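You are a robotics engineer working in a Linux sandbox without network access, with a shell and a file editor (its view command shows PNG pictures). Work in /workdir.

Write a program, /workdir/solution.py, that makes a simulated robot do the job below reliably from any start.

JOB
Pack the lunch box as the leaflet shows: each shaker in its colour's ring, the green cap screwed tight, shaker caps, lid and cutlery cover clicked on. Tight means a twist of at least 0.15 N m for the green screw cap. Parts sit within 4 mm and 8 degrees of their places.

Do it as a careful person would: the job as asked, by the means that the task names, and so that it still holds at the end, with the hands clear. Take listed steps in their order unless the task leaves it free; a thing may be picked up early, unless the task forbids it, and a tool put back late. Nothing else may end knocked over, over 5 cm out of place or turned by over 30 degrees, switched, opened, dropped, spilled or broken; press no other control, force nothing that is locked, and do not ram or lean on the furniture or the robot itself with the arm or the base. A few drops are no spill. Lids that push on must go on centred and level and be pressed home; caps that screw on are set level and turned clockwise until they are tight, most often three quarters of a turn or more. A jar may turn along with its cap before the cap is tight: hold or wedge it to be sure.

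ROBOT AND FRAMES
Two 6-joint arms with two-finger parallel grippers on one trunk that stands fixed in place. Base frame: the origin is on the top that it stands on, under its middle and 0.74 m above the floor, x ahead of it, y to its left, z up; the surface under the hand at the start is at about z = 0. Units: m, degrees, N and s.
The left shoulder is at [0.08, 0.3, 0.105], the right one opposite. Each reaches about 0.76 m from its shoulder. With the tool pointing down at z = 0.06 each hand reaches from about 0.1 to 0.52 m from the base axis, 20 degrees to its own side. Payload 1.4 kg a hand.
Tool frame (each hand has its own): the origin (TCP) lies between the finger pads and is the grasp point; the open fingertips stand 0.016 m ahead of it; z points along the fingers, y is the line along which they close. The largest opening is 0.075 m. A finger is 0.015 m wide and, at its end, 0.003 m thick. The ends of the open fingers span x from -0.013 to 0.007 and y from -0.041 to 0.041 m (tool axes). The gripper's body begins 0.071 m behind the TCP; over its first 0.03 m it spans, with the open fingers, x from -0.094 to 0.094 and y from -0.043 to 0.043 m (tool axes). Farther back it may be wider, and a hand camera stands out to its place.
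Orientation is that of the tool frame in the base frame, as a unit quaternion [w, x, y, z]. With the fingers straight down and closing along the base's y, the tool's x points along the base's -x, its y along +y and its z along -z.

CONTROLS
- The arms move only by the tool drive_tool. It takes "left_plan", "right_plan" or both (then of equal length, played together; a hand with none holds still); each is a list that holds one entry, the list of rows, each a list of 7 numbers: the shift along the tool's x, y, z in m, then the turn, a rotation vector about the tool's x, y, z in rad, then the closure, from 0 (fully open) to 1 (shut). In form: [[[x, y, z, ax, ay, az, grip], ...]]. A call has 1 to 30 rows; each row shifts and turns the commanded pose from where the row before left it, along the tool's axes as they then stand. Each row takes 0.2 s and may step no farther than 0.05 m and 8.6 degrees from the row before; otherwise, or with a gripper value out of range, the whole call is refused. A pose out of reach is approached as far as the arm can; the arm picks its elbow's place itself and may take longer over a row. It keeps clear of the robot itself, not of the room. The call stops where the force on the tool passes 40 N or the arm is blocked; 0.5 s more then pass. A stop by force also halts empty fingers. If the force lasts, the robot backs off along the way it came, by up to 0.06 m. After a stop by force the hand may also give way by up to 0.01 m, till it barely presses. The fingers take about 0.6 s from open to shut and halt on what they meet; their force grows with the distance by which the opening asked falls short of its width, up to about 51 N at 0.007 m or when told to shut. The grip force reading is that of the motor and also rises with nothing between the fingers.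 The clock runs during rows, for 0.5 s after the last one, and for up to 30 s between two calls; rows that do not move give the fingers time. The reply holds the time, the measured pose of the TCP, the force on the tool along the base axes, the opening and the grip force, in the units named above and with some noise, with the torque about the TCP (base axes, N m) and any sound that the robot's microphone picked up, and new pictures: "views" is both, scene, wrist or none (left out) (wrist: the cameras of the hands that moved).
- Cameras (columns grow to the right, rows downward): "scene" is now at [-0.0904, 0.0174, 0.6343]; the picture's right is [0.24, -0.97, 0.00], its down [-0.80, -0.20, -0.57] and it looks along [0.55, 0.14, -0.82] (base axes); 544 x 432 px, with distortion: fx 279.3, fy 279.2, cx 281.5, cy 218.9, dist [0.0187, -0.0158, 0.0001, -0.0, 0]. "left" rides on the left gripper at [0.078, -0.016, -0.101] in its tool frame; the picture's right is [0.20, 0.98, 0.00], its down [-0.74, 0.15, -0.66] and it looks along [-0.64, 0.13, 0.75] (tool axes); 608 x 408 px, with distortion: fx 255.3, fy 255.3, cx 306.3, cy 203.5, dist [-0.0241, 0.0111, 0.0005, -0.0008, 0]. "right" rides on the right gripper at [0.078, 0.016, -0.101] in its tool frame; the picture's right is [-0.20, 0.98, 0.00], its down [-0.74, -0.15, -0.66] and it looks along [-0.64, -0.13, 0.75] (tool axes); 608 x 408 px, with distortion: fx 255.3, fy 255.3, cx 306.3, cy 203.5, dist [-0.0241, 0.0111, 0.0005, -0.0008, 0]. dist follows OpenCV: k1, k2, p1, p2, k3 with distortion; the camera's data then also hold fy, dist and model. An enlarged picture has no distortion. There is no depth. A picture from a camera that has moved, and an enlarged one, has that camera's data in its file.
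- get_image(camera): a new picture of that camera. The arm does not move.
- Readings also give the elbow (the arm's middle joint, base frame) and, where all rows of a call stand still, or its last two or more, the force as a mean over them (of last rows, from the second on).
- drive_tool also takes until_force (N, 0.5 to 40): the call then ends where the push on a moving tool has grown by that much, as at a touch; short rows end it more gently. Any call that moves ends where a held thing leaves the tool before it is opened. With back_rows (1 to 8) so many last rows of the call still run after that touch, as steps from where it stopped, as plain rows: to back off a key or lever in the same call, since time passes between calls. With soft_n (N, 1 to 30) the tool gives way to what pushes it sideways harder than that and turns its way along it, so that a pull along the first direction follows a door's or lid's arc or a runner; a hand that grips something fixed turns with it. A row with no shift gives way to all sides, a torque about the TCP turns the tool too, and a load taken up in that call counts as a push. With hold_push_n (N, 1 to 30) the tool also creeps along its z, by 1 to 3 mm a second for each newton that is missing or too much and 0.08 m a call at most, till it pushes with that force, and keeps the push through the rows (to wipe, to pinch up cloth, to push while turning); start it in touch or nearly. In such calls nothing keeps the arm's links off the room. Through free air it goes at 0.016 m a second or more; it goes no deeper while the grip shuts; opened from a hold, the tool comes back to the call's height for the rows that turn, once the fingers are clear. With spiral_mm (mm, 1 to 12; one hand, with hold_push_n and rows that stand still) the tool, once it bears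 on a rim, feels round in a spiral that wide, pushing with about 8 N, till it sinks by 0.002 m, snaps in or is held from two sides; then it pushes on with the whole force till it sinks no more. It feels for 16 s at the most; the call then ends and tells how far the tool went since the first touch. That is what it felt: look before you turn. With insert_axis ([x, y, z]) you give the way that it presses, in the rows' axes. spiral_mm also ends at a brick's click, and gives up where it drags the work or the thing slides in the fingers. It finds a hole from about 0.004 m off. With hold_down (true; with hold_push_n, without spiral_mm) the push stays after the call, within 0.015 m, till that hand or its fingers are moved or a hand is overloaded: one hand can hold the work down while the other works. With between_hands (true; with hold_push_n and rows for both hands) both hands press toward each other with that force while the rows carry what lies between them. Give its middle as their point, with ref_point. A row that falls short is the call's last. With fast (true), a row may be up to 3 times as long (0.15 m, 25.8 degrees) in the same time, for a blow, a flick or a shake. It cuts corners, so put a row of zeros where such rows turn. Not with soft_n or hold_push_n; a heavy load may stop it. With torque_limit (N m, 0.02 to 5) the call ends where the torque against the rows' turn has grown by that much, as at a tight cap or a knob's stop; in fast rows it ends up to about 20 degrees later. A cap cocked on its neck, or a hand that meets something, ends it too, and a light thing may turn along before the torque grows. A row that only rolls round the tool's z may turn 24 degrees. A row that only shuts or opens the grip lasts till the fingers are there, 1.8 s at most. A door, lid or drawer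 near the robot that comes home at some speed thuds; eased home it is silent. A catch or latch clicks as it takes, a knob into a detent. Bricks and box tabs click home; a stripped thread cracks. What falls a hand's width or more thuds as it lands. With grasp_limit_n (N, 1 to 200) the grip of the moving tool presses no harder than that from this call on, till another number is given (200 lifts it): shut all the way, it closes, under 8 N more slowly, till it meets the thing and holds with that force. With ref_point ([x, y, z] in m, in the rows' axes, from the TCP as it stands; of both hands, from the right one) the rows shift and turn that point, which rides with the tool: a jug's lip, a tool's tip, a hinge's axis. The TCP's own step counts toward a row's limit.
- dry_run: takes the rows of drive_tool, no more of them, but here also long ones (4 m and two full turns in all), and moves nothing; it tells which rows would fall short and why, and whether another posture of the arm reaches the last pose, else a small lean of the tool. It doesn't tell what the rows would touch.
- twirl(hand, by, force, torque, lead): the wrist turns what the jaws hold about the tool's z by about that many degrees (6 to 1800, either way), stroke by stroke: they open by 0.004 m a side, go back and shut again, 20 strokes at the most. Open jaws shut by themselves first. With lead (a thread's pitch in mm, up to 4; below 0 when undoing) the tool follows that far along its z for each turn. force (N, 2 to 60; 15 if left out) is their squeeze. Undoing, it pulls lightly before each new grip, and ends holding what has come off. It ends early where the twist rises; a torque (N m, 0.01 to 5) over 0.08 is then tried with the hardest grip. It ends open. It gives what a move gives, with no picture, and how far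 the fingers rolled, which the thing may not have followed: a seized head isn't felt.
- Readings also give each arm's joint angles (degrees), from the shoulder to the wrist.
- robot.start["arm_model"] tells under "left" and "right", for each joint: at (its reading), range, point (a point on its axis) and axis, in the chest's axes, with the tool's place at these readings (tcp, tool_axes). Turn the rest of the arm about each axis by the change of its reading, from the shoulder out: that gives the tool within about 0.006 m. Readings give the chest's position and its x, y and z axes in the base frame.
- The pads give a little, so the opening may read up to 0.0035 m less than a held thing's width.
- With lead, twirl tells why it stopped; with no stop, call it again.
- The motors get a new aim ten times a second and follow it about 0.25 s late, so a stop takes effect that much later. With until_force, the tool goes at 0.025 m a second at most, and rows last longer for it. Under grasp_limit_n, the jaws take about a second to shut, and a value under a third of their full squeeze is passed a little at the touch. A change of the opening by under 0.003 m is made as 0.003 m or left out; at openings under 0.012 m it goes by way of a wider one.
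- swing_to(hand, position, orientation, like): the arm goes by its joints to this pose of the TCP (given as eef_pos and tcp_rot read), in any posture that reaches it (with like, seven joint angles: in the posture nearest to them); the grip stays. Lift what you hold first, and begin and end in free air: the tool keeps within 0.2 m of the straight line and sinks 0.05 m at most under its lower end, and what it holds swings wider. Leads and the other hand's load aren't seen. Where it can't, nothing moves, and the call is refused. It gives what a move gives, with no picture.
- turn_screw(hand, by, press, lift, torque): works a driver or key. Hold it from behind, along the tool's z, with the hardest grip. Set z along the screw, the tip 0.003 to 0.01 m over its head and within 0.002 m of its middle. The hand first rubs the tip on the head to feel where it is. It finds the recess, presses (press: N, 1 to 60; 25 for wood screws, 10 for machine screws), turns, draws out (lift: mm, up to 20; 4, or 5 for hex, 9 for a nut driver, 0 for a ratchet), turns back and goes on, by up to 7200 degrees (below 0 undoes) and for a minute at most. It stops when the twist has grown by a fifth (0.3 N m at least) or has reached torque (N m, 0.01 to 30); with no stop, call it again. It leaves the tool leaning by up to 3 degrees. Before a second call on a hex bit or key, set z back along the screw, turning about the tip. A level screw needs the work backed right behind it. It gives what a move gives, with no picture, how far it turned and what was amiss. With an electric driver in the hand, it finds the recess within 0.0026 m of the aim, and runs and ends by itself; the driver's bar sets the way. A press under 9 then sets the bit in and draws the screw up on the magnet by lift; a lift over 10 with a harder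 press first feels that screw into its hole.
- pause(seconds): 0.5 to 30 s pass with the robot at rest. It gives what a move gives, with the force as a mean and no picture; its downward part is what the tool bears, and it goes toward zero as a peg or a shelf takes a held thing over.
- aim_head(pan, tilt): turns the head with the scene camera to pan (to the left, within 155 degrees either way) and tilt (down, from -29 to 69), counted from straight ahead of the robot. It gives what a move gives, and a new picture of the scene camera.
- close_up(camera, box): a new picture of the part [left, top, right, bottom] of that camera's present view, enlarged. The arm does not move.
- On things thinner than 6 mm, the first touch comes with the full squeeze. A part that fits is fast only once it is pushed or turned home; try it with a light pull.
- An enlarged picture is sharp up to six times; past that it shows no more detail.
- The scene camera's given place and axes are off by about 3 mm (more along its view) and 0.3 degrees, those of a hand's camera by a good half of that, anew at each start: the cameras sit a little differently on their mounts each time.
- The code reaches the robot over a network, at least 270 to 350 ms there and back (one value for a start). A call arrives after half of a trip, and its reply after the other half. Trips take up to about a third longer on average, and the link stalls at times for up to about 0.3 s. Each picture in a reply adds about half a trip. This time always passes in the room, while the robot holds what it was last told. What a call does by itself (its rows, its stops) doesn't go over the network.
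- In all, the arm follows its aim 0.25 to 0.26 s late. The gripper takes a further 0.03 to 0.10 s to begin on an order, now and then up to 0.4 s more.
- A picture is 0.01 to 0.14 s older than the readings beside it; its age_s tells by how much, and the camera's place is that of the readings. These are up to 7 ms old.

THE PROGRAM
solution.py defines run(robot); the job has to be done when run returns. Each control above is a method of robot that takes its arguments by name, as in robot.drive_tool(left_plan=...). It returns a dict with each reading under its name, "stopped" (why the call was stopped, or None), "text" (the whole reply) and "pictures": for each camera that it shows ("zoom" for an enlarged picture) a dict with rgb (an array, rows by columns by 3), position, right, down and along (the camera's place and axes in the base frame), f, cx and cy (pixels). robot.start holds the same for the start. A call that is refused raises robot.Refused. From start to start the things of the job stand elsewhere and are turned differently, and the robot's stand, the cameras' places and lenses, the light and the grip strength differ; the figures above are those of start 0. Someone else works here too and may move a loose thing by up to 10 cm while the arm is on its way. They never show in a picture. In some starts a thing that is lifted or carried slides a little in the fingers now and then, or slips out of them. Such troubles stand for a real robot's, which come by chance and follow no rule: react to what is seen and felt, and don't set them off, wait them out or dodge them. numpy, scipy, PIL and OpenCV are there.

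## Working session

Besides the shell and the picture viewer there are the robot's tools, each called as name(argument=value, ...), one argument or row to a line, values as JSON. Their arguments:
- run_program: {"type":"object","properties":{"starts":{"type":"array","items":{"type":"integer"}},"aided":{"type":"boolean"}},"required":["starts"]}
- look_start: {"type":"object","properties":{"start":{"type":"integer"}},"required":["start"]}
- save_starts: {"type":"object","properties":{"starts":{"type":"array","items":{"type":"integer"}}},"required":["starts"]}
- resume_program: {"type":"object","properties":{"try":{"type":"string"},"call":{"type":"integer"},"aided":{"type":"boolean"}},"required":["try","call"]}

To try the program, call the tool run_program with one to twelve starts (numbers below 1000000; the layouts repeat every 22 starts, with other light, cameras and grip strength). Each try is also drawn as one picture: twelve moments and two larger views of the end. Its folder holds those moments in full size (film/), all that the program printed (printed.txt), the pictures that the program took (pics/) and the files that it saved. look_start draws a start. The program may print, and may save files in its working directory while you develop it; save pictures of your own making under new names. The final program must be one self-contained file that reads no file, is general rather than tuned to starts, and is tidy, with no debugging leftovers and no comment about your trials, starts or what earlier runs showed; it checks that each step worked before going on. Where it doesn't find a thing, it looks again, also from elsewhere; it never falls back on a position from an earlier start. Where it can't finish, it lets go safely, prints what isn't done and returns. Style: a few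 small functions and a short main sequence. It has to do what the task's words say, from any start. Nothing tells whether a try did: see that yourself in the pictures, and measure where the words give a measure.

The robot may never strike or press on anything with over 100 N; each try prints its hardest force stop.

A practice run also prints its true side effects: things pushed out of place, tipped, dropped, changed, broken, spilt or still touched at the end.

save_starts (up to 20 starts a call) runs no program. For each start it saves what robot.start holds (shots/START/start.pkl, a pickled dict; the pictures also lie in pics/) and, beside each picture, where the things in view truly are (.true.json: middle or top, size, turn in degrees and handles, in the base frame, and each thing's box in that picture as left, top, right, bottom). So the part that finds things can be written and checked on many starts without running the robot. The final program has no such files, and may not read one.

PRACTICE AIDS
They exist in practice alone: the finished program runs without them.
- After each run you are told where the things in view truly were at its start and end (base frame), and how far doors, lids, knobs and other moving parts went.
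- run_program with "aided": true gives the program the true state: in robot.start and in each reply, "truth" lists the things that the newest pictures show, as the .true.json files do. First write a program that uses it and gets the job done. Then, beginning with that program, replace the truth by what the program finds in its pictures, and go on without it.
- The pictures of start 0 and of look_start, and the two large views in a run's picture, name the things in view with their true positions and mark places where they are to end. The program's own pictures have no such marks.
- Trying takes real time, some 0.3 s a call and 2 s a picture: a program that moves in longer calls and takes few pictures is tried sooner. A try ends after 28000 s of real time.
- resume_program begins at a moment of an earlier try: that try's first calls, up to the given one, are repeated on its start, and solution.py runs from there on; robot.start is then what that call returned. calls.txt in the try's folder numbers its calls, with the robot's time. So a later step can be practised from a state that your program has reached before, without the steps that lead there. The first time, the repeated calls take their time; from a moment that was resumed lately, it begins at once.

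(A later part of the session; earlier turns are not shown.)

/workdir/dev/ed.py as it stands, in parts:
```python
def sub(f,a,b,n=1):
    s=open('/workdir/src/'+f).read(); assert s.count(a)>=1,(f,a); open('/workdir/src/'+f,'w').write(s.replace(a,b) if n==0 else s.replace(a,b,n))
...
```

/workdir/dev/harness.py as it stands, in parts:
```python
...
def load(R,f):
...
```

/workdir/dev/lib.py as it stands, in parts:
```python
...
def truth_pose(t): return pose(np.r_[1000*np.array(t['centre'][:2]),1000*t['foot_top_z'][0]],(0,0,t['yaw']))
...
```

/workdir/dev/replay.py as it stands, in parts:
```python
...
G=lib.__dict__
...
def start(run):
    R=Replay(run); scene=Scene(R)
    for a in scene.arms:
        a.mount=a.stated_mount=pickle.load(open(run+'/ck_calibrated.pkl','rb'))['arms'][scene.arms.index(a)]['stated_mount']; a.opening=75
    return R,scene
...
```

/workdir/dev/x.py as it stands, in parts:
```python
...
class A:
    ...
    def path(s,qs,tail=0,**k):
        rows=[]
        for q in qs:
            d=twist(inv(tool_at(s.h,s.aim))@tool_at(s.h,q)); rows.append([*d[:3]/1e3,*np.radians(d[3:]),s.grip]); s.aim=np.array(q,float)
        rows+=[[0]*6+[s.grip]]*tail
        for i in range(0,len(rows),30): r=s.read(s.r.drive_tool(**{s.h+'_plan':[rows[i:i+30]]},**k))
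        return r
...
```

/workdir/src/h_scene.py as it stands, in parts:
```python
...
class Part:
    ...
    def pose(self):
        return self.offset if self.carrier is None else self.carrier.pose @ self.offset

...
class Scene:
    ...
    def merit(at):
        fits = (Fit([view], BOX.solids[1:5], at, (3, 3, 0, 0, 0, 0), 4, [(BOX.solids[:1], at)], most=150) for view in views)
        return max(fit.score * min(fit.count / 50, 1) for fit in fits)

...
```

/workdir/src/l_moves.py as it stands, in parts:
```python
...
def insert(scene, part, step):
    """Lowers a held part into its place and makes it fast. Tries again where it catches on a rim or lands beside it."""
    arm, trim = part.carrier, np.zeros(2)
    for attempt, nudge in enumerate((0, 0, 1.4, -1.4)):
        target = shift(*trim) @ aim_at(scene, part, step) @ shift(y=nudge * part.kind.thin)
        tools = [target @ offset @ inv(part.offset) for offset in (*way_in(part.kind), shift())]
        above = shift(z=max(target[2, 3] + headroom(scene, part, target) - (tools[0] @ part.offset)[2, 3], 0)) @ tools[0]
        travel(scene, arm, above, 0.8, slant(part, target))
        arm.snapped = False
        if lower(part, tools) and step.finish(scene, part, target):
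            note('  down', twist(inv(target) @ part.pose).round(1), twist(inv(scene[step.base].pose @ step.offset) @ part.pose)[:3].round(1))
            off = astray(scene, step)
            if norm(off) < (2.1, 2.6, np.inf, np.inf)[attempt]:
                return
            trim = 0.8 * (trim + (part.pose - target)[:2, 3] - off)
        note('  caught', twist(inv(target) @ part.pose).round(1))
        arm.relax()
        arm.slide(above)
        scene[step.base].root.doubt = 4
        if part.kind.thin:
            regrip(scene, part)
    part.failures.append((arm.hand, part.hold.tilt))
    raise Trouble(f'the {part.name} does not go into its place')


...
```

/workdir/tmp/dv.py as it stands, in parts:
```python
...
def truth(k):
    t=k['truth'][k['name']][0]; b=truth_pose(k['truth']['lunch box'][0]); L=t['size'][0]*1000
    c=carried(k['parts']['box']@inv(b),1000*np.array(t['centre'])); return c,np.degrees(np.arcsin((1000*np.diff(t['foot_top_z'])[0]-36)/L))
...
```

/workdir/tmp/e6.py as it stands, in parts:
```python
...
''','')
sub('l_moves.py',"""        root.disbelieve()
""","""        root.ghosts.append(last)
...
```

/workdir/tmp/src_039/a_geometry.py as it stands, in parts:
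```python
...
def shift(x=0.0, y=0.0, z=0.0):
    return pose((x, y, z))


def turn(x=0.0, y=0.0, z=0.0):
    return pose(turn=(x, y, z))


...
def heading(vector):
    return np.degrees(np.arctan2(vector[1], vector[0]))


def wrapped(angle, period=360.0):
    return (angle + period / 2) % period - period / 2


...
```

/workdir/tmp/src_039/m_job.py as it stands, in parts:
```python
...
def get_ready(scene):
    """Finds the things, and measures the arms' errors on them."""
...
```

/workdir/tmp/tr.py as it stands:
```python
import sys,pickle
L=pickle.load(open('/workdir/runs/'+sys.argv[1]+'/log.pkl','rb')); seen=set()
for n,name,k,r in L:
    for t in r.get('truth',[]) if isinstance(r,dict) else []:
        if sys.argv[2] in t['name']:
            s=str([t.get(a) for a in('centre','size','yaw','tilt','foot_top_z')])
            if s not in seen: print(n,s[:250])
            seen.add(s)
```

```bash
cd /workdir; python3 - <<'E'
import glob,re,collections
C=collections.defaultdict(list)
for d in sorted(sum((glob.glob('runs/%s_*'%r) for r in('038','039','043','044')),[])):
    name=''
    for l in open(d+'/log.txt'):
        if l.startswith('---'): name=l[4:l.index('#')].strip()
        if l.startswith('  caught'): C['caught '+name.rstrip(' 123')].append(d[-3:])
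        if l.startswith('Trouble'): C[re.sub(r'left|right| \d|row \d+','',l.strip())[9:70]].append(d[-3:])
for k,v in sorted(C.items()): print(k,dict(collections.Counter(v)))
E
sed -n '/--- long/,/checkpoint long/p' runs/044_start201/log.txt | grep -v blur | cut -c1-140 | head -24
```

```text
caught cover {'182': 1}
caught fork {'201': 7}
caught frittata {'167': 4, '169': 2, '183': 2, '186': 2, '190': 1, '194': 2, '204': 1, '208': 1, '209': 1, '222': 1}
caught green cap {'170': 1, '181': 1}
caught ice pack {'166': 1, '167': 1, '183': 1, '188': 1, '194': 1, '195': 1, '206': 2, '208': 1, '213': 1, '214': 1, '221': 2}
caught lid {'180': 1, '216': 1}
caught long divider {'168': 1, '204': 1}
no hand can get at the tomato {'184': 1}
no hand can get at the white cap {'193': 1, '215': 1}
the  arm was stopped: out of reach {'171': 1, '173': 1, '208': 1}
the  arm was stopped: stopped in  ( hand): the held thing  th {'168': 1, '170': 1, '171': 1, '180': 1, '186': 2, '190': 1, '192': 1, '203': 1, '213': 1, '220': 2}
the  hand cannot get there with the cover {'198': 2}
the  hand cannot get there with the frittata {'171': 1, '183': 1, '213': 1, '215': 1}
the  hand cannot get there with the ice pack {'184': 1, '189': 1}
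the  hand cannot get there with the long divider {'173': 9}
the  hand cannot get there with the pepper shaker {'212': 1}
the  hand cannot get there with the spoon {'201': 1}
the  hand cannot get there with the tomato {'184': 2}
the  hand cannot get there with the white cap {'193': 1, '215': 1}
the box is not where it was {'201': 1}
the fingers missed the frittata {'212': 1}
the fingers missed the green cap {'166': 1}
the fingers missed the tomato {'184': 6, '198': 1, '210': 1}
the fork does not go into its place {'201': 1}
the frittata does not sit  {'167': 3, '183': 1}
the ice pack does not sit  {'210': 1, '221': 1}
the long divider cannot be lined up with the box {'168': 2}
the pot is not where it was {'185': 1, '206': 1}
the tomato is not where it was {'184': 1}
there is no way to bring the spoon to its place {'201': 10}
--- long divider # 86
room [ 24.  24.   0.   0.   0. -20.] [49.  0.] left 0
  wide box 0.35 0.37 [-0.  -0.  -1.4  0.1  0.1 -0.1]
  search box 0.35 850 [-0.3 -0.5 -0.  -0.   0.  -0.1]
  lost box 0.35 850

Trouble: the box is not where it was
--- long divider # 92
room [-12. -24.  -0.   0.  -0. -30.] [61.  0.] left 12
  locate box 0.82 962 [-0.3 -1.1 -1.2 -0.2 -0.6 -0.1]
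  search box 0.83 944 [-0.1 -0.   0.   0.2  0.6  0. ]
  locate box 0.83 944 [-0.1  0.   0.3  0.1 -0.  -0. ]
    settle 0 1.3 [ 0.6 -0.1  0.1]
  grasp box [ 1.   0.6  0.1 -0.3 -0.1 -0.1] opening 2.7 3 52.9
plan long divider 2.0 ('left', 12.0) None 1.8 0.2
  locate long divider 0.81 327 [ 0.6  0.3 -0.5 -0.1 -0.  -0.3]
    settle 0 1.1 [ 0.1 -0.5 -0.1]
  grasp long divider [-0.4 -0.1 -0.4  0.1 -0.2 -0.2] opening 2.0 3 52.8
  along long divider 0.9 251 1.08 -0.65 [ 1.1 -0.5 -0.   0.2 -0.   0. ] [np.float64(0.9)]
  locate box 0.84 717 [ 1.3 -0.5  0.5 -0.  -0.4  0.3]
  along long divider 1.0 262 0.04 -0.08 [ 0.  -0.4 -0.   0.2  0.  -0.2] [np.float64(1.0)]
    at [ 0.7  0.4  1.1  0.1  0.  -0.1]
    at [-2.  -0.1  0.3 -0.  -0.4  0.2]
    at [-5.6  0.2  0.6  0.  -1.8  0.3]
```

```bash
cd /workdir; ls runs/044_start201/fits | grep -E "^(08[6-9]|09[0-9])"; python3 - <<'E'
import cv2,glob,numpy as np
fs=sorted(glob.glob('runs/044_start201/fits/0[89]*box.jpg'))
fs=[f for f in fs if 86<=int(f.split('/')[-1][:3])<=99]
ims=[cv2.resize(cv2.imread(f),(640,480)) for f in (fs[0],fs[-1])]
cv2.imwrite('tmp/a.png',np.hstack(ims))
E
```

```text
092_1_box.jpg
092_2_frittata_1.jpg
092_3_salt_shaker.jpg
092_4_box.jpg
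092_5_box.jpg
092_6_box.jpg
```

View /workdir/tmp/a.png

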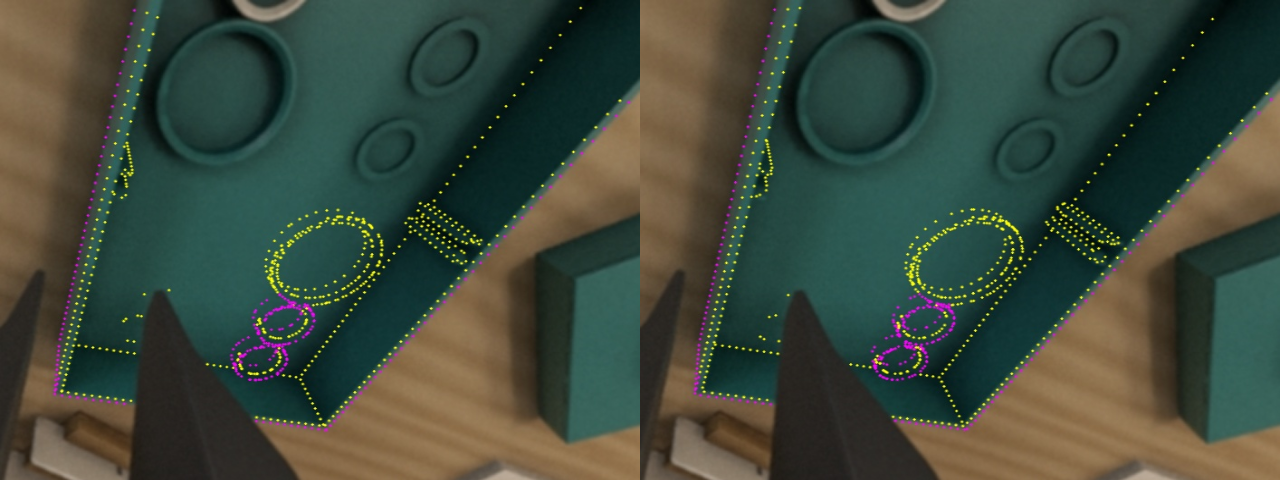

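```bash
cd /workdir; cat src/h_scene.py src/j_calibrate.py; head -12 runs/044_start201/log.txt | cut -c1-300
```

```text
# ---------------------------------------------------------------- the scene

SURE = 0.15  # A find is beyond doubt with so much more than its kind's merit.


class Part:
    """A thing in the room. It rides on its carrier, a part or an arm, if it has one.

    `doubt` is how far off its place may be. One that is `adrift` has been lost and may lie on anything; `ghosts` are
    the places where it was looked for in vain."""

    def __init__(self, name, kind):
        self.name, self.kind, self.carrier, self.offset = name, kind, None, shift(z=kind.foot)
        self.found, self.adrift, self.doubt, self.ghosts, self.pulls = False, False, 7.0, [], []
        self.period, self.hold, self.origin, self.lookout, self.failures = kind.period, None, None, None, []

    @property
    def root(self):
        return self.carrier.root if isinstance(self.carrier, Part) else self

    @property
    def known(self):
        return self.root.found

    @property
    def pose(self):
        return self.offset if self.carrier is None else self.carrier.pose @ self.offset

    @property
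    def fallen(self):
        return lean(self.pose) > 60

    @property
    def footing(self):
        """The level pose under it."""
        return level(self.pose, self.pose[2, 3] - self.kind.half * self.fallen)

    @property
    def steady(self):
        """Its pose to plan a grip for: level unless it clearly leans, with the same place for the fingers."""
        lift = shift(z=np.mean(self.kind.pads))
        return self.pose if lean(self.pose) > 6 else level(self.pose @ lift) @ inv(lift)

    @property
    def body(self):
        return self.kind.solids, self.pose

    @property
    def hem(self):
        return carried(self.pose, self.kind.hem)

    def put(self, at, carrier=None):
        self.found, self.carrier, self.offset = True, carrier, at if carrier is None else inv(carrier.pose) @ at

    def lose(self, z=None):
        self.put(level(self.footing, max(self.footing[2, 3], 0) if z is None else z))
        self.found, self.adrift, self.doubt = False, True, 7.0

    def like(self, at):
        """Of the poses that look the same as this one, the one nearest to the part's present heading."""
        off = heading(at[:, 0]) - heading(self.pose[:, 0])
        return at @ turn(z=(wrapped(off, self.period) if self.period else 0) - off)


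class Scene:
    """The robot and what it knows of the things round it."""

    def __init__(self, robot):
        self.robot = robot
        self.arms = [Arm(robot, hand) for hand in SIDE]
        self.parts = {name: Part(name, kind) for name, kind in THINGS.items()}
        self.done, self.borders = set(), None

    def __getitem__(self, name):
        return self.parts[name]

    def bodies(self, *but):
        return [part.body for part in self.parts.values() if part.known and part not in but]

    def loose(self):
        """The things of the job that lie by themselves."""
        return [part for part in self.parts.values() if part.kind.holds and part.carrier is None]

    def stake_out(self):
        """Takes the stretch of table that the things of the job lie on as the one to work in."""
        self.borders = ConvexHull(np.concatenate([part.hem[:, :2] for part in self.loose() if part.known])).equations

    def beyond(self, points):
        return (points[..., :2] @ self.borders[:, :2].T + self.borders[:, 2]).max(-1)


def ground(scene, part, at):
    """The height of what a part would lie on at this place."""
    flat = [other.body for other in scene.parts.values() if other.known and other.kind in (TRAY, DISH, BOX, LID, COVER)]
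    return max(100 - cast(flat, np.r_[at[:2, 3], 100], np.array([[0, 0, -1.0]]))[0][0], 0) if part.kind.small else at[2, 3]


def pick_out(scene, part, views, surer=0.0, around=(250, 0), radius=1000):
    """Where some pictures show a part lying, apart from other things that are known; None if they don't."""
    kind, best, found = part.kind, part.kind.merit + surer, None
    taken = [other.body for other in scene.parts.values() if other is not part and other.known
             and (other.kind.solids[0].colour == kind.solids[0].colour or other.kind in (LEAFLET, BOARD) or other.kind.small)]
    for shape in (kind, kind.on_side) if part.adrift and kind in (POT, SALT, PEPPER, FRITTATA) else (kind,):
        for merit, at, view in search(views, shape, part.footing[2, 3], np.array(around), radius, taken):
            sight = view.eye - at[:3, 3]
            at = shift(*sight * (ground(scene, part, at) - at[2, 3]) / sight[2]) @ at
            at = part.like(at) if shape is kind else at @ kind.toppled
            merit -= 0.17 * any(apart(at, ghost) < 20 for ghost in part.ghosts)
            if merit > best:
                best, found = merit, at
    return found


def find(scene, parts, views, *zone):
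    """Puts those of some parts that are missing where the pictures show them."""
    for part in parts:
        if not part.known and (at := pick_out(scene, part, views, *zone)) is not None:
            part.put(at)


def orient(scene, views):
    """Takes the empty box to lie end for end, if its white and black rings show clearly better that way."""
    def merit(at):
        fits = (Fit([view], BOX.solids[1:5], at, (3, 3, 0, 0, 0, 0), 4, [(BOX.solids[:1], at)], most=150) for view in views)
        return max(fit.score * min(fit.count / 50, 1) for fit in fits)

    box = scene['box']
    if box.known and not scene.done and merit(box.pose @ turn(z=180)) > merit(box.pose) + 0.3:
        box.put(box.pose @ turn(z=180))


def head_view(scene, pan, crops):
    """Enlarged pictures from the head at this pan. `crops` gives their boxes for the whole picture."""
    whole = View(scene.robot.aim_head(pan=pan, tilt=58)['pictures']['scene'])
    views = [View(scene.robot.close_up(camera='scene', box=box)['pictures']['zoom']) for box in crops(whole)]
    for view in views:
        view.screens = [body for arm in scene.arms for body in arm.bodies()]
    return views


def halves(view):
    boxes = (np.tile(view.centre, 2) + view.focal[0] * np.array([-0.35, y - 0.28, 0.35, y + 0.28]) for y in (-0.24, 0.24))
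    return [[int(edge) for edge in box] for box in boxes]


def survey(scene, parts, postures):
    """Looks the table over from the head for these parts, with the arms out of the way in some postures.
    Gives the pictures."""
    views, leaflet = [], scene['leaflet']
    for posture in postures:
        for arm in scene.arms:
            stow(scene, arm, posture)
        views += [view for pan in (-70, -42, -14, 70, 42, 14) for view in head_view(scene, pan, halves)]
    arms = [view.screens for view in views]
    for part in parts:
        for view, screens in zip(views, arms):
            view.screens = screens + [leaflet.body] * leaflet.known
        if part.name == 'rack':
            for _, at, _ in search(views, RACKED, 0, np.zeros(2), 1200)[:1]:
                part.put(at)
                scene['long divider'].put(at @ shift(0, 22, 6))
                scene['short divider'].put(at @ shift(0, -22, 6))
        elif part.name == 'rest':
            if scene['fork'].known:
                part.put(level(scene['fork'].pose, 0) @ shift(y=26.5))
        else:
            if part.adrift:
                find(scene, [part], views, SURE, part.pose[:2, 3], 150)
            find(scene, [part], views, SURE if part.kind.holds else 0)
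    orient(scene, views)
    return views
# ---------------------------------------------------------------- calibrating the arms

def in_sight(view, part, within=420):
    """Whether a view shows a part's middle from near by."""
    middle = part.pose[:3, 3] + (0, 0, part.kind.height / 2)
    return norm(middle - view.eye) < within and view.inside(view.pixels(middle), 15) and not view.hidden(middle)[0]


def viewpoints(scene, arm, landmarks, count):
    """Some tool poses, as unlike as can be, that are well clear of everything and have many landmarks in sight."""
    chance = np.random.default_rng(0)
    places = np.array([part.pose[:3, 3] for part in landmarks])
    worth = np.array([3 if part.kind.radius > 60 else 1 for part in landmarks])
    points, margins = hand_points(arm.hand, WIDEST)
    found = []
    for joints in chance.uniform((-80, -10, 25, 35, 65, -100), (110, 70, 135, 85, 115, 100), (3000, 6)):
        tool = arm.tool(joints)
        local = carried(inv(tool @ arm.mount), places)
        seen = (abs(local[:, :2]) < local[:, 2:] * (1.0, 0.65)).all(1) & (norm(local, axis=1) < 380)
        if 95 < tool[2, 3] < 170 and lean(tool @ DOWN) < 40 and scene.beyond(tool[:3, 3]) < 30 and seen.sum() > 1 and crowding(joints, WIDEST) > 25:
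            found.append((seen @ worth, joints, tool))
    gaps = room(scene, [tool for _, _, tool in found], points, margins + 20)
    found = [item for item, gap in zip(found, gaps) if gap > 19]
    chosen = [max(found, key=lambda item: item[0])]
    while len(chosen) < count:
        chosen.append(max(found, key=lambda item: min(item[0], 5) * min(norm((item[1] - other[1]) / (2, 1, 1.5, 1.5, 1, 3)) for other in chosen)))
    return [tool for _, _, tool in sorted(chosen, key=lambda item: item[1][0])]


def marks(view, part, at):
    """The points of a part that its fit pins down in a view, and their pixels: the middle, or the ends of a big one."""
    points = part.kind.solids[0].middle[None]
    if part.kind.radius > 60:
        points = Outline(view, part.kind.solids, at, most=100).points
        points = points[np.unique((points[:, :2] @ [[1, 1, -1, -1], [1, -1, 1, -1]]).argmax(0))] if len(points) else points
    return [(view, part, point, pixel) for point, pixel in zip(points, view.pixels(carried(at, points)))]


def damped(miss, tolerance):
    """A miss that counts for less and less beyond a tolerance."""
    return np.sign(miss) * tolerance * np.sqrt(np.log1p((miss / tolerance) ** 2))


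def adjust(arm, sightings):
    """Finds the arm's errors and the landmarks' places that best explain the sightings. Gives the typical miss."""
    views, parts = (list(dict.fromkeys(item[k] for item in sightings)) for k in (0, 1))
    of_view, of_part = ([among.index(item[k]) for item in sightings] for k, among in enumerate((views, parts)))
    points = np.array([part.pose[:3, :3] @ point for _, part, point, _ in sightings])
    places = np.array([part.pose[:3, 3] for part in parts])
    slopes = np.array([(pixel - view.centre) / view.focal for view, _, _, pixel in sightings])
    spread = np.r_[ERROR_SPREAD, np.ravel([(part.doubt, part.doubt, 3 if part.kind.soft else 0.2, 2) for part in parts])]
    sideways = np.r_[np.zeros(len(ERROR_SPREAD)), (1, 1, 0, 1) * len(parts)] > 0

    @lru_cache
    def cameras(errors):
        return inv([arm.camera(view.joints, np.array(errors)) for view in views])[of_view]

    def misses(scaled, tolerance):
        errors, moves = np.split(scaled * spread, [len(ERROR_SPREAD)])
        moves = moves.reshape(-1, 4)
        turned = Rotation.from_euler('z', moves[of_part, 3], degrees=True).apply(points)
        placed = np.c_[turned + (places + moves[:, :3])[of_part], np.ones(len(points))]
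        local = np.einsum('nij,nj->ni', cameras(tuple(USUAL_ERRORS + errors)), placed)
        seen = damped((local[:, :2] / local[:, 2:3] - slopes).ravel() / 0.0025, tolerance)
        return np.r_[seen, np.where(sideways, damped(scaled, tolerance), scaled)]

    scaled = np.zeros(len(spread))
    for tolerance in (12, 2):
        scaled = least_squares(misses, scaled, args=(tolerance,), max_nfev=20).x
    errors, moves = np.split(scaled * spread, [len(ERROR_SPREAD)])
    arm.errors = USUAL_ERRORS + errors
    for view in views:
        arm.place(view)
    return {part: shift(*move[:3]) @ part.pose @ turn(z=move[3]) for part, move in zip(parts, moves.reshape(-1, 4))}, np.median(abs(misses(scaled, 12)[:2 * len(points)]))


def find_fingers(arm, views):
    """Finds where the camera sits on the hand, from the open fingertips in its pictures."""
    views = [copy(view) for view in views]
    for view in views:
        view.pose, view.screens = arm.stated_mount, []
    fit = Fit(views, FINGERTIPS, np.eye(4), (2, 2, 2.5, 0, 0, 0), 5, most=300)
    note(arm.hand, 'fingers', round(fit.score, 2), twist(fit.pose)[:3].round(1))
    arm.mount = inv(fit.pose) @ arm.stated_mount


def calibrate(scene, arm):
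    """Looks at the things from many sides, and finds the errors of the arm that make all the pictures agree."""
    landmarks = [part for part in scene.parts.values() if part.known and part.kind.holds and 'divider' not in part.name]
    views = []
    for tool in viewpoints(scene, arm, landmarks, 12):
        with suppress(Trouble):
            travel(scene, arm, tool)
            views.append(arm.look())
    find_fingers(arm, views[::2])
    pairs = [(view, part) for view in map(arm.place, views) for part in landmarks if in_sight(view, part)]
    found = [(view, part, pick_out(scene, part, [view], 0, part.pose[:2, 3], 45)) for view, part in pairs]
    poses, miss = adjust(arm, [mark for view, part, at in found if at is not None for mark in marks(view, part, at)])
    for span in (6, 2.5):
        sightings = []
        for view, part in pairs:
            loose = (span, span, span, 1, 1, 1) if part.kind.radius > 60 else (span, span, 1, 0, 0, 2)
            fit = Fit([view], part.kind.solids, poses.get(part, part.pose), loose, span, scene.bodies(part), most=250)
            if fit.score > 0.55:
                sightings += marks(view, part, fit.pose)
        poses, miss = adjust(arm, sightings)
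        note(arm.hand, len(sightings), round(miss, 2), arm.errors.round(2))
    for part, at in poses.items():
        part.put(at)
        if len({view for view, seen, _, _ in sightings if seen is part}) > 2:
            part.doubt = 1.5
    orient(scene, views)
left fingers 0.58 [-0.5  1.6 -0.3]
left 101 0.63 [ 1.68 -4.87 -1.08  0.12 -0.23  0.06 -0.55  0.69 -1.16  0.07  0.73 -0.16  1.32 -0.95  0.26 -0.22 -0.02]
left 100 0.58 [ 1.49 -4.95 -1.34  0.12 -0.03 -0.08 -0.39  0.7  -1.13  0.05  0.74  0.02  1.25 -0.84  0.27 -0.24 -0.02]
right fingers 0.54 [-0.9  0.8  3.1]
right 73 0.4 [ 9.77 -4.83 -5.33  0.01 -0.01 -0.61  2.65  1.23  3.66  0.03  0.08  0.29 -0.02 -1.66 -0.24 -0.12  0.02]
right 73 0.38 [ 9.81 -4.79 -5.06  0.01  0.03 -0.59  2.64  1.23  3.66  0.03  0.08  0.3  -0.03 -1.64 -0.24 -0.13  0.02]
== checkpoint calibrated call 85 t 228.7 cpu 23
survey (array([ 0.2, -3.9]), {'box': array([  2.,   2.,  -0., 180.])})
--- long divider # 86
room [ 24.  24.   0.   0.   0. -20.] [49.  0.] left 0
  blur box 1.37
  wide box 0.35 0.37 [-0.  -0.  -1.4  0.1  0.1 -0.1]
```

```bash
cd /workdir; cat dev/replay.py; cat src/d_fit.py | sed -n 95,203p
```

```text
"""Replays survey and calibration from the saved pictures of a run."""
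import sys; sys.path.insert(0,'/workdir/dev')
from lib import *
import lib
G=lib.__dict__
TRUE={'box':'lunch box','lid':'lunch box lid','cover':'cutlery cover','frittata':'frittata square','tomato':'orange tomato','pot':'dressing pot','green cap':'green screw cap','white cap':'white shaker cap','black cap':'black shaker cap','spoon':'travel spoon','fork':'travel fork'}
class Replay:
    Refused=KeyError; n=0
    def __init__(s,run):
        s.run=run; s.L=pickle.load(open(run+'/log.pkl','rb')); s.start=dict(s.L[0][3],pictures={h:load_pic(f'{run}/pics/000_{h}.png') for h in('left','right')})
        s.files=sorted(glob.glob(run+'/pics/*.png'),key=lambda f:int(os.path.basename(f).split('_')[0]))[3:]
        s.calls=[c for c in s.L if c[1] in('get_image','close_up','aim_head')]; s.k=0
        s.truth={}
        for n,name,k,r in s.calls[:42][::-1]:
            seen={}
            for t in r.get('truth') or []: seen.setdefault(t['name'],[]).append(t)
            for name,T in seen.items():
                if len(T)>=len(s.truth.get(name,[])): s.truth[name]=T
    def pop(s,**k):
        f=s.files[s.k]; s.reply=s.calls[s.k][3]; s.n=s.calls[s.k][0]; s.k+=1
        return dict(s.reply,pictures={f[:-4].split('_')[-1]:load_pic(f)})
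    get_image=close_up=aim_head=pop
def start(run):
    R=Replay(run); scene=Scene(R)
    for a in scene.arms:
        a.mount=a.stated_mount=pickle.load(open(run+'/ck_calibrated.pkl','rb'))['arms'][scene.arms.index(a)]['stated_mount']; a.opening=75
    return R,scene
def _stow(scene,arm,posture=TUCKED): arm.joints=arm.goal=posture
G.update(stow=_stow,travel=lambda *a,**k:0,viewpoints=lambda s,a,l,c:[0]*c)
def errors(R,scene):
    out={}
    for n,p in scene.parts.items():
        T=R.truth.get(TRUE.get(n.rstrip(' 123'),n),[])
        if p.kind.holds and T:
            out[n]=min(((p.pose-truth_pose(t))[:3,3] for t in T),key=norm) if p.known else None
    return out
    def __init__(self, view, solids, at, others=(), most=500):
        self.view = view
        points, along = self._edge_points(solids, at, most)
        pixels = view.pixels(carried(at, points))
        across = (view.pixels(carried(at, points + 0.1 * along)) - pixels)[:, ::-1] * (1, -1)
        across /= norm(across, axis=1, keepdims=True) + 1e-9
        depth = norm(carried(at, points) - view.eye, axis=1)
        gap = np.maximum(1.5, 0.4 * view.focal[0] / depth)[:, None]
        rays = view.rays(np.r_[pixels - gap * across, pixels, pixels + gap * across])
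        traced = cast([(solids, at), *others, *view.screens], view.eye, rays)
        reach, colour, normal = (np.array(np.split(part, 3)) for part in traced)
        reach = np.minimum(reach, 1e4)
        seam = (colour[0] == colour[2]) & ((normal[0] * normal[2]).sum(1) > 0.95) & (abs(reach[0] - reach[2]) < 4)
        keep = (reach[1] > depth - 1.5) & ~seam & (colour != 'robot').all(0)
        self.points, self.across, self.origin = points[keep], across[keep], pixels[keep]
        self.change = np.array([np.subtract(COLOURS[b][0], COLOURS[a][0]) for a, b in colour[::2, keep].T]).reshape(-1, 3)
        self.change[:, 0] = np.sign(self.change[:, 0]) * np.maximum(abs(self.change[:, 0]) - 0.7, 0) / 2
        self.coloured = norm(self.change, axis=1) > 0.1

    def _edge_points(self, solids, at, most):
        view, eye = self.view, carried(inv(at), self.view.eye)
        start, end, first, second = np.concatenate([solid.edges for solid in solids]).transpose(1, 0, 2)
        horizon = ((start - eye) * first).sum(1) * ((start - eye) * second).sum(1) < 0
        keep = horizon | ((first * second).sum(1) < 0.8)
        start, way = start[keep], (end - start)[keep]
        length = np.r_[0, norm(way, axis=1).cumsum()]
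        mark = np.linspace(0, length[-1], 8 * most + 2)[1:-1]
        edge = np.searchsorted(length, mark) - 1
        along = way[edge] / norm(way[edge], axis=1, keepdims=True)
        points = start[edge] + along * (mark - length[edge])[:, None]
        shown = np.flatnonzero(view.inside(view.pixels(carried(at, points))))
        apart = 2.5 * norm(eye) / view.focal[0] / (mark[1] - mark[0])
        shown = shown[::int(max(len(shown) / most, apart, 0.5) + 0.5)]
        return points[shown], along[shown]

    def search(self, span):
        """Looks across each edge point. Gives the offsets (pixels) and strengths of the likely edges there."""
        pitch = max(1.0, span / 16)
        steps = np.arange(-np.ceil(span / pitch) - 4, np.ceil(span / pitch) + 5) * pitch
        line = self.origin[:, None] + steps[:, None] * self.across[:, None]
        side = self.across[:, None, ::-1] * (1.2, -1.2)
        colours = (self.view.sample(line) + self.view.sample(line + side) + self.view.sample(line - side)) / 3
        profile = tints(colours)
        slope, contrast = (norm(values[:, 4:-2] - values[:, 2:-4], axis=2) for values in (colours, profile))
        before, peak, after = slope[:, :-2], slope[:, 1:-1], slope[:, 2:]
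        offset = steps[4:-4] + pitch * np.clip((after - before) / (2 * (2 * peak - before - after) + 1e-6), -0.5, 0.5)
        strength = ((peak >= before) & (peak > after)) * (1 - 1 / (1 + (contrast[:, 1:-1] / 0.07) ** 2))
        step = (profile[:, 6:-2] + profile[:, 7:-1] - profile[:, 2:-6] - profile[:, 1:-7]) / 2
        match = np.einsum('psc,pc->ps', step, self.change) / ((self.change ** 2).sum(1, keepdims=True) + 1e-6)
        return offset, strength * np.where(self.coloured[:, None], np.clip(2.5 * match - 0.2, 0.03, 1), 0.5)

    def misses(self, at):
        """How far each point lies across its edge from where the search began, and how that goes with the pose."""
        tried = [at] + [at @ pose(d[:3], d[3:]) for d in 0.01 * np.eye(6)]
        across = ((self.view.pixels([carried(t, self.points) for t in tried]) - self.origin) * self.across).sum(2)
        return across[0], (across[1:] - across[0]).T / 0.01


class Fit:
    """Fits a body's pose to its edges in some views.

    `loose` says how far the body may have shifted and turned from the guess, about the pose `pivot` if one is
    given, and `span` how far to look for edges. `score` is the share of colour edges that the pictures bear out,
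    `doubt` what is left uncertain."""

    def __init__(self, views, solids, guess, loose, span, others=(), pivot=None, most=500):
        self.guess, self.pose = guess, guess
        self.score, self.count, self.doubt = 0.0, 0, np.maximum(loose, 1e-3)
        lever = np.eye(4) if pivot is None else inv(pivot) @ guess
        seen = np.array([twist(lever @ pose(d[:3], d[3:]) @ inv(lever)) for d in 0.01 * np.eye(6)]) / 0.01 / self.doubt
        self.prior = seen @ seen.T
        for wide in (span, span / 2.5, span / 8):
            self.outlines = [Outline(view, solids, self.pose, others, most) for view in views]
            self.outlines = [outline for outline in self.outlines if len(outline.points) > 5]
            if not self.outlines:
                return
            scales = [self._scale(outline) for outline in self.outlines]
            found = [outline.search(max(wide * s, 4)) for outline, s in zip(self.outlines, scales)]
            for window in wide * np.array([0.6, 0.4, 0.28, 0.2]):
                self._step(found, scales, window, wide == span)
        self._rate(found, scales)

    def _scale(self, outline):
        """Pixels to the millimetre."""
        return outline.view.focal[0] / np.median(norm(carried(self.pose, outline.points) - outline.view.eye, axis=1))

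    def _step(self, found, scales, within, coarse):
        weight = self.prior
        pull = -weight @ twist(inv(self.guess) @ self.pose)
        for outline, (offset, strength), scale in zip(self.outlines, found, scales):
            now, slope = outline.misses(self.pose)
            miss, window = offset - now[:, None], max(within * scale, 0.9)
            belief = strength * np.exp(-0.5 * (miss / window) ** 2)
            belief *= np.where(outline.coloured, 1, 0.3 if coarse else 1)[:, None] / (belief.sum(1, keepdims=True) + 0.15)
            trust = min(30 / len(now), 1) / max(min(window, 2.5), 0.25 * scale) ** 2
            weight = weight + trust * slope.T @ (slope * belief.sum(1, keepdims=True))
            pull = pull + trust * slope.T @ (belief * miss).sum(1)
        step = np.linalg.solve(weight, pull)
        self.pose, self.doubt = self.pose @ pose(step[:3], step[3:]), np.sqrt(np.diag(inv(weight)))

    def _rate(self, found, scales):
        borne, coloured = [], []
        for outline, (offset, strength), scale in zip(self.outlines, found, scales):
            close = abs(offset - outline.misses(self.pose)[0][:, None]) < max(1.3, 0.7 * scale)
            borne.append(np.minimum((strength * close).max(1) / 0.4, 1))
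            coloured.append(outline.coloured)
        borne, coloured = np.concatenate(borne), np.concatenate(coloured)
        self.count = len(borne)
        self.score = np.average(borne, weights=np.where(coloured, 1, 0.15))
```

```bash
cd /workdir/tmp/w; cat > ../ori.py <<'E'
import sys; sys.path.insert(0,'/workdir/dev')
from replay import *
G['note']=lambda *a:0
_o=G['orient']
def orient(scene,views):
    box=scene['box']; t=truth_pose(R.truth['lunch box'][0])
    if box.known:
        ok=abs(wrapped(heading(box.pose[:,0])-heading(t[:,0]),360))<90
        good=box.pose if ok else box.pose@turn(z=180)
        def m(at): return [(lambda f:(round(f.score,2),f.count))(Fit([v],BOX.solids[1:5],at,(3,3,0,0,0,0),4,[(BOX.solids[:1],at)],most=150)) for v in views]
        a,b=m(good),m(good@turn(z=180)); rec.append((ok,a,b))
        if V: print(ok,[(float(x[0]),x[1]) for x in a if x[1]],'|',[(float(x[0]),x[1]) for x in b if x[1]])
    _o(scene,views)
G['orient']=orient
V='-v' in sys.argv
for run in [a for a in sys.argv[1:] if a[0]!='-']:
    rec=[]
    R,scene=start('/workdir/runs/'+run)
    try: get_ready(scene)
    except Exception as e: print('E',e)
    pickle.dump(rec,open('ori_%s.pkl'%run,'wb'))
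E
python3 ../ori.py -v 044_start201; nproc
```

```text
True [(0.82, 71), (0.67, 46), (0.82, 76)] | [(0.05, 106), (0.04, 105)]
True [(0.81, 106), (0.75, 102), (0.45, 7)] | [(0.02, 101)]
True [] | [(0.26, 70), (0.42, 49), (0.04, 26), (0.3, 42), (0.27, 88), (0.1, 88)]
2
```

```bash
cd /workdir/tmp/w; ls /workdir/runs | grep -E "^(039|043|044)_" > list; (head -18 list | xargs python3 ../ori.py) & (tail -n +19 list | xargs python3 ../ori.py); wait; python3 - <<'E'
import pickle,glob
for f in sorted(glob.glob('ori_*.pkl')):
    m=lambda a:max(s*min(c/50,1) for s,c in a)
    print(f[4:-4],' | '.join('%s %.2f %.2f'%('ok' if ok else 'NO',m(a),m(b)) for ok,a,b in pickle.load(open(f,'rb'))))
E
```

```text
039_start184 ok 0.85 0.37 | ok 0.83 0.04 | ok 0.91 0.38
039_start185 ok 0.84 0.05 | ok 0.75 0.14 | ok 0.78 0.30
039_start186 ok 0.78 0.11 | ok 0.84 0.14 | ok 0.92 0.31
039_start187 ok 0.84 0.13 | ok 0.79 0.08 | ok 0.89 0.05
039_start188 ok 0.93 0.03 | ok 0.88 0.12 | ok 0.87 0.00
039_start189 ok 0.78 0.03 | ok 0.84 0.22 | ok 0.68 0.31 | ok 0.84 0.02
039_start190 ok 0.87 0.04 | ok 0.68 0.30 | ok 0.55 0.32
039_start191 ok 0.76 0.10 | ok 0.62 0.12 | ok 0.62 0.25
039_start192 ok 0.77 0.05 | ok 0.92 0.29 | ok 0.38 0.32 | ok 0.77 0.11
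039_start193 ok 0.82 0.34 | ok 0.83 0.10 | ok 0.73 0.31
039_start194 ok 0.84 0.10 | ok 0.90 0.08 | ok 0.86 0.12
039_start195 ok 0.77 0.11 | ok 0.69 0.06 | ok 0.90 0.25
043_start198 ok 0.80 0.10 | ok 0.81 0.17 | ok 0.67 0.22
043_start199 ok 0.76 0.11 | ok 0.90 0.18 | ok 0.84 0.21
043_start200 ok 0.95 0.04 | ok 0.78 0.05 | ok 0.09 0.22
043_start201 ok 0.87 0.04 | ok 0.77 0.02 | ok 0.56 0.34
043_start202 ok 0.86 0.06 | ok 0.82 0.05 | ok 0.76 0.22
043_start203 NO 0.92 0.14
043_start204 ok 0.80 0.06 | ok 0.74 0.09 | ok 0.70 0.27
043_start205 ok 0.80 0.05 | ok 0.77 0.16 | ok 0.87 0.24
043_start206 ok 0.90 0.28 | ok 0.94 0.05 | ok 0.88 0.31
043_start207 ok 0.82 0.10 | ok 0.87 0.07 | ok 0.76 0.28
043_start208 ok 0.81 0.10 | ok 0.91 0.06 | ok 0.71 0.24
043_start209 ok 0.83 0.12 | ok 0.74 0.05 | ok 0.89 0.09
044_start201 ok 0.82 0.05 | ok 0.81 0.02 | ok 0.00 0.41
044_start210 ok 0.73 0.02 | ok 0.07 0.22 | ok 0.25 0.00
044_start211 ok 0.80 0.08 | ok 0.81 0.13 | ok 0.77 0.32
044_start212 ok 0.86 0.05 | ok 0.78 0.30 | ok 0.76 0.50
044_start213 ok 0.81 0.14 | ok 0.65 0.12 | ok 0.74 0.26
044_start214 ok 0.79 0.09 | ok 0.91 0.22 | ok 0.46 0.30 | ok 0.79 0.09
044_start215 ok 0.77 0.36 | ok 0.86 0.10 | ok 0.78 0.34
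044_start216 ok 0.82 0.12 | ok 0.90 0.07 | ok 0.86 0.29
044_start217 ok 0.83 0.10 | ok 0.87 0.10 | ok 0.90 0.27
044_start220 ok 0.80 0.04 | ok 0.76 0.08 | ok 0.77 0.17
044_start221 ok 0.75 0.11 | ok 0.93 0.06 | ok 0.80 0.32
044_start222 ok 0.93 0.02 | ok 0.86 0.06 | ok 0.51 0.38
```

```bash
cd /workdir; python3 - <<'E'
import sys; sys.path.insert(0,'dev')
from ed import *
sub('h_scene.py',"merit(box.pose @ turn(z=180)) > merit(box.pose) + 0.3:","merit(box.pose @ turn(z=180)) > max(merit(box.pose) + 0.3, 0.58):")
sub('l_moves.py',"shift(y=nudge * part.kind.thin)","shift(y=nudge * (part.kind.thin or part.kind in (SPOON, FORK)))")
E
grep -n "0.58\|nudge" src/*.py | cut -c1-170; for s in 210 221; do sed -n '/--- ice pack/,/checkpoint ice/p' runs/044_start$s/log.txt | grep -v blur | cut -c1-140; done
```

```text
src/c_parts.py:11:    'orange': ((-0.29, 0.43, -0.58), (0.4, 0.08, 0.2)),
src/h_scene.py:128:    if box.known and not scene.done and merit(box.pose @ turn(z=180)) > max(merit(box.pose) + 0.3, 0.58):
src/l_moves.py:514:    for attempt, nudge in enumerate((0, 0, 1.4, -1.4)):
src/l_moves.py:515:        target = shift(*trim) @ aim_at(scene, part, step) @ shift(y=nudge * (part.kind.thin or part.kind in (SPOON, FORK)))
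--- ice pack # 245
plan ice pack 3.6 ('left', 0.0) None 0.0 3.5
  locate ice pack 1.0 160 [-0.  -0.   2.2 -0.  -0.  -0.2]
  locate ice pack 1.0 364 [-0.4  0.4  1.6 -0.1  0.1  0.2]
    settle 0 1.0 [ 0.5  0.1 -0. ]
  grasp ice pack [ 0.5  0.  -0.2 -0.1 -0.  -0.2] opening 45.9 46 25.1
  in hand ice pack 0.99 310 [-0.8  0.3 -0.9  1.1  0.1 -0.1]
  locate box 0.86 362 [0.2 0.2 0.1 0.  0.2 0.1]
    settle 0 4.5 [ 0.6 -0.1 -1.3]
  down [-0.7 -0.2  1.3 -0.   0.1 -0. ] [-0.7 -0.2  1.3]
  astray 0.82 0.9 [-1.  -0.7  0.8] [ 0.3  0.7  0.5  0.1 -0.1 -0. ]
  locate box 0.81 582 [ 0.   0.2  0.4  0.1 -0.   0. ]
  verify ice pack 0.86 160 [ 2.1 -0.4  0.   0.6  6.5  0.7] [ 2.1 -0.4]
  verify ice pack 0.86 400 [2.2 0.5 0.  1.5 7.2 1.1] [2.2 0.5]

Trouble: the ice pack does not sit right
--- ice pack # 281
plan ice pack 9.7 ('left', 12.0) None 5.0 3.5
  search ice pack 0.78 167 [-3.2  0.2 -0.4 -1.5 -7.8 -3.5]
  locate ice pack 0.8 167 [-3.3 -2.  -0.4 -3.7 -7.  -1.6]
  locate ice pack 0.96 325 [-0.   0.6  0.6  2.4  0.2  0.2]
    settle 0 1.2 [ 0.  -0.   0.7]
  grasp ice pack [-0.3 -0.2  0.7 -0.1  0.1  0.1] opening 45.8 46 25.8
  in hand ice pack 0.98 351 [-0.3  0.   0.2 -0.   0.4  0.1]
  locate box 0.92 302 [-0.  -0.2 -0.5  0.   0.1 -0.1]
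    settle 0 5.2 [ 0.  -0.2 -0.8]
  down [-0.2 -0.2  0.8 -0.  -0.   0.1] [-0.2 -0.2  0.8]
  astray 0.8 0.93 [-0.1 -1.1  0.9] [-0.2  1.1  0.3  0.1 -0.1  0.1]
  locate box 0.8 583 [-0.2 -0.1  0.2  0.1 -0.  -0. ]
  verify ice pack 0.98 138 [-0.4 -0.9  0.8  0.3  0.4  0.5] [-0.4 -0.9]
  TRUE [-55.1  34.8   4.   -0. ] tilt 0 top 40
== checkpoint ice pack call 313 t 667.1 cpu 30
--- ice pack # 221
plan ice pack 3.9 ('left', 0.0) None 0.0 3.8
  locate ice pack 1.0 167 [ 0.4 -1.4  0.4  0.  -0.   0.4]
  locate ice pack 1.0 364 [ 0.  -0.3  0.2  0.1  0.   0. ]
    settle 0 1.3 [-0.4  0.6  1.1]
  grasp ice pack [-0.5  0.7  0.7 -0.2  0.  -0. ] opening 45.8 46 22.6
  in hand ice pack 0.96 303 [ 1.6  0.2 -0.5  0.5 -0.7 -0.3]
  locate box 0.84 359 [-1.   0.4  0.3 -0.  -0.2 -0.1]
    settle 0 2.0 [-0.  -1.3 -0.2]
  down [-0.  -1.3  0.2 -0.   0.1 -0. ] [-0.  -1.3  0.2]
  astray 0.77 0.69 [ 0.7 -3.2  0.5] [-0.3  1.4  0.3  0.1 -0.3  0.2]
  caught [ 0.5 -1.7  0.6 -0.1  0.   0.1]
  in hand ice pack 1.0 296 [-0.  -0.1  0.   0.1 -0.   0.2]
  locate box 0.91 360 [-0.2  0.1  0.2 -0.1 -0.1  0. ]
    settle 0 -0.2 [ 0.6  0.8 -0.5]
  down [-0.6  0.9  0.5  0.2 -0.   0.3] [-0.7  2.1  0.6]
  astray 0.79 0.7 [0.4 0.5 0.7] [-0.7  1.1  0.2  0.1 -0.2  0.2]
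  locate box 0.8 583 [ 0.3  0.   0.   0.  -0.1 -0. ]
  verify ice pack 0.63 160 [5.3 0.5 0.1 0.2 2.4 0.6] [5.3 0.5]
  verify ice pack 0.73 364 [ 3.7  1.  -0.  -0.1  8.   1.4] [3.7 1. ]

Trouble: the ice pack does not sit right
--- ice pack # 270
plan ice pack 10.5 ('left', 0.0) None 6.7 3.8
  wide ice pack 0.64 0.61 [-0.7 -0.8  1.5  0.7 -4.  -1.7]
  locate ice pack 0.64 139 [ 6.  -1.  10.   1.1 -3.1 -1.7]
  wide ice pack 0.59 0.68 [ -7.   -0.6   0.3  -2.4 -10.7   0.5]
  search ice pack 0.59 362 [-12.7   1.1 -10.2  -0.5  -4.7   0.3]
  locate ice pack 0.87 312 [-9.8 -0.1 -9.2 -0.8 -4.6  0.4]
  search ice pack 0.8 364 [22.9 -0.5 -0.6  0.2 -0.1  0.1]
  locate ice pack 0.8 364 [ 0.3 -0.7 -0.1 -0.3  0.1 -0. ]
    settle 0 0.9 [-0.1  0.3 -0. ]
  grasp ice pack [-0.6 -0.5 -0.5  0.3 -0.4  0. ] opening 45.8 46 22.9
  in hand ice pack 0.98 310 [ 0.1  0.1  2.7 -0.2 -1.1 -0.2]
  locate box 0.85 388 [ 0.1 -0.2 -0.2 -0.1 -0.   0.1]
    settle 0 5.3 [ 0.9 -1.9 -0.6]
  down [-0.9 -2.1  0.6 -0.3  0.1  0.3] [-0.9 -2.1  0.6]
  astray 0.76 0.7 [ 0.2 -4.3  0.5] [-0.8  1.5  0.   0.1 -0.2  0.1]
  caught [-0.6 -2.7  0.4 -0.3  0.2  0.3]
  in hand ice pack 0.98 311 [ 0.  -0.   0.  -0.  -0.1  0. ]
  locate box 0.85 389 [-0.2  0.   0.3 -0.  -0.  -0. ]
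    settle 0 -0.1 [-0.3 -1.1 -0.6]
  down [ 0.3 -1.1  0.6  0.1  0.   0. ] [-0.4  0.1  0.6]
  astray 0.78 0.73 [ 0.1 -1.6  0.5] [-0.3  1.3  0.   0.1 -0.1  0.1]
  locate box 0.79 599 [ 0.3 -0.2  0.   0.  -0.   0. ]
  verify ice pack 0.58 154 [ 5.  -1.5  0.2  0.5  1.9  0.1] [ 5.  -1.5]
  verify ice pack 0.69 364 [ 0.4 -1.6  0.5 -0.   1.7  0.1] [ 0.4 -1.6]
  TRUE [-55.3  33.9   4.  180. ] tilt 0 top 40
== checkpoint ice pack call 324 t 712.5 cpu 32
```

```bash
cd /workdir; for s in 210 221; do python3 tmp/tr.py 044_start$s "ice pack" | tail -14 | cut -c1-160; echo; done; ls runs/044_start221/fits | grep -E "^2[67][0-9]"; cat src/d_fit.py | sed -n 1,94p | grep -n "def \|class " 
```

```text
272 [[0.247, 0.417, 0.022], [0.092, 0.046, 0.036], -9.0, 1, [0.004, 0.041]]
273 [[0.247, 0.417, 0.022], [0.092, 0.046, 0.036], -9.0, 0, [0.004, 0.04]]
295 [[0.242, 0.414, 0.064], [0.092, 0.046, 0.036], -9.0, 1, [0.045, 0.083]]
296 [[0.245, 0.418, 0.068], [0.092, 0.046, 0.036], -9.0, 1, [0.049, 0.087]]
297 [[0.246, 0.418, 0.068], [0.092, 0.046, 0.036], -9.0, 1, [0.049, 0.087]]
299 [[0.247, 0.418, 0.068], [0.092, 0.046, 0.036], -9.0, 0, [0.05, 0.086]]
300 [[0.246, 0.416, 0.041], [0.092, 0.046, 0.036], -9.0, 0, [0.023, 0.059]]
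301 [[0.248, 0.417, 0.037], [0.092, 0.046, 0.036], -9.0, 0, [0.019, 0.056]]
302 [[0.248, 0.417, 0.033], [0.092, 0.046, 0.036], -9.0, 0, [0.014, 0.051]]
303 [[0.248, 0.417, 0.029], [0.092, 0.046, 0.036], -9.0, 0, [0.011, 0.048]]
304 [[0.247, 0.417, 0.025], [0.092, 0.046, 0.036], -9.0, 0, [0.007, 0.043]]
305 [[0.248, 0.417, 0.022], [0.092, 0.046, 0.036], -9.0, 0, [0.004, 0.04]]
694 [[0.249, 0.417, 0.022], [0.092, 0.046, 0.036], -9.0, 0, [0.004, 0.04]]
832 [[0.248, 0.415, 0.022], [0.092, 0.046, 0.036], -9.0, 0, [0.004, 0.04]]

301 [[0.334, 0.324, 0.022], [0.092, 0.046, 0.036], 93.0, 0, [0.004, 0.04]]
306 [[0.333, 0.325, 0.065], [0.092, 0.046, 0.036], 93.0, 1, [0.047, 0.084]]
307 [[0.336, 0.325, 0.066], [0.092, 0.046, 0.036], 93.0, 1, [0.046, 0.085]]
309 [[0.336, 0.325, 0.065], [0.092, 0.046, 0.036], 93.0, 1, [0.046, 0.085]]
310 [[0.337, 0.325, 0.07], [0.092, 0.046, 0.036], 93.0, 0, [0.052, 0.088]]
311 [[0.338, 0.325, 0.071], [0.092, 0.046, 0.036], 93.0, 0, [0.053, 0.089]]
312 [[0.337, 0.325, 0.042], [0.092, 0.046, 0.036], 93.0, 0, [0.024, 0.06]]
313 [[0.338, 0.325, 0.038], [0.092, 0.046, 0.036], 93.0, 0, [0.02, 0.056]]
314 [[0.337, 0.325, 0.034], [0.092, 0.046, 0.036], 93.0, 0, [0.015, 0.052]]
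315 [[0.338, 0.325, 0.03], [0.092, 0.046, 0.036], 93.0, 0, [0.012, 0.048]]
316 [[0.337, 0.325, 0.026], [0.092, 0.046, 0.036], 93.0, 0, [0.008, 0.044]]
317 [[0.336, 0.325, 0.022], [0.092, 0.046, 0.036], 93.0, 0, [0.004, 0.041]]
319 [[0.336, 0.325, 0.022], [0.092, 0.046, 0.036], 93.0, 0, [0.004, 0.04]]
687 [[0.335, 0.325, 0.022], [0.092, 0.046, 0.036], 93.0, 0, [0.004, 0.04]]

264_0_box.jpg
269_1_box.jpg
274_2_box.jpg
274_3_ice_pack.jpg
274_4_ice_pack.jpg
274_5_ice_pack.jpg
277_6_ice_pack.jpg
277_7_ice_pack.jpg
277_8_ice_pack.jpg
6:def tints(rgb):
11:class View:
14:    def __init__(self, picture):
28:    def tint(self):
41:    def likeness(self, colour):
49:    def shows(self, colour, points):
57:    def eye(self):
60:    def pixels(self, points):
64:    def rays(self, pixels):
69:    def at_height(self, pixels, z):
73:    def inside(self, pixels, margin=4):
76:    def hidden(self, points):
80:    def crop(self, points):
87:    def sample(self, pixels):
92:class Outline:
```

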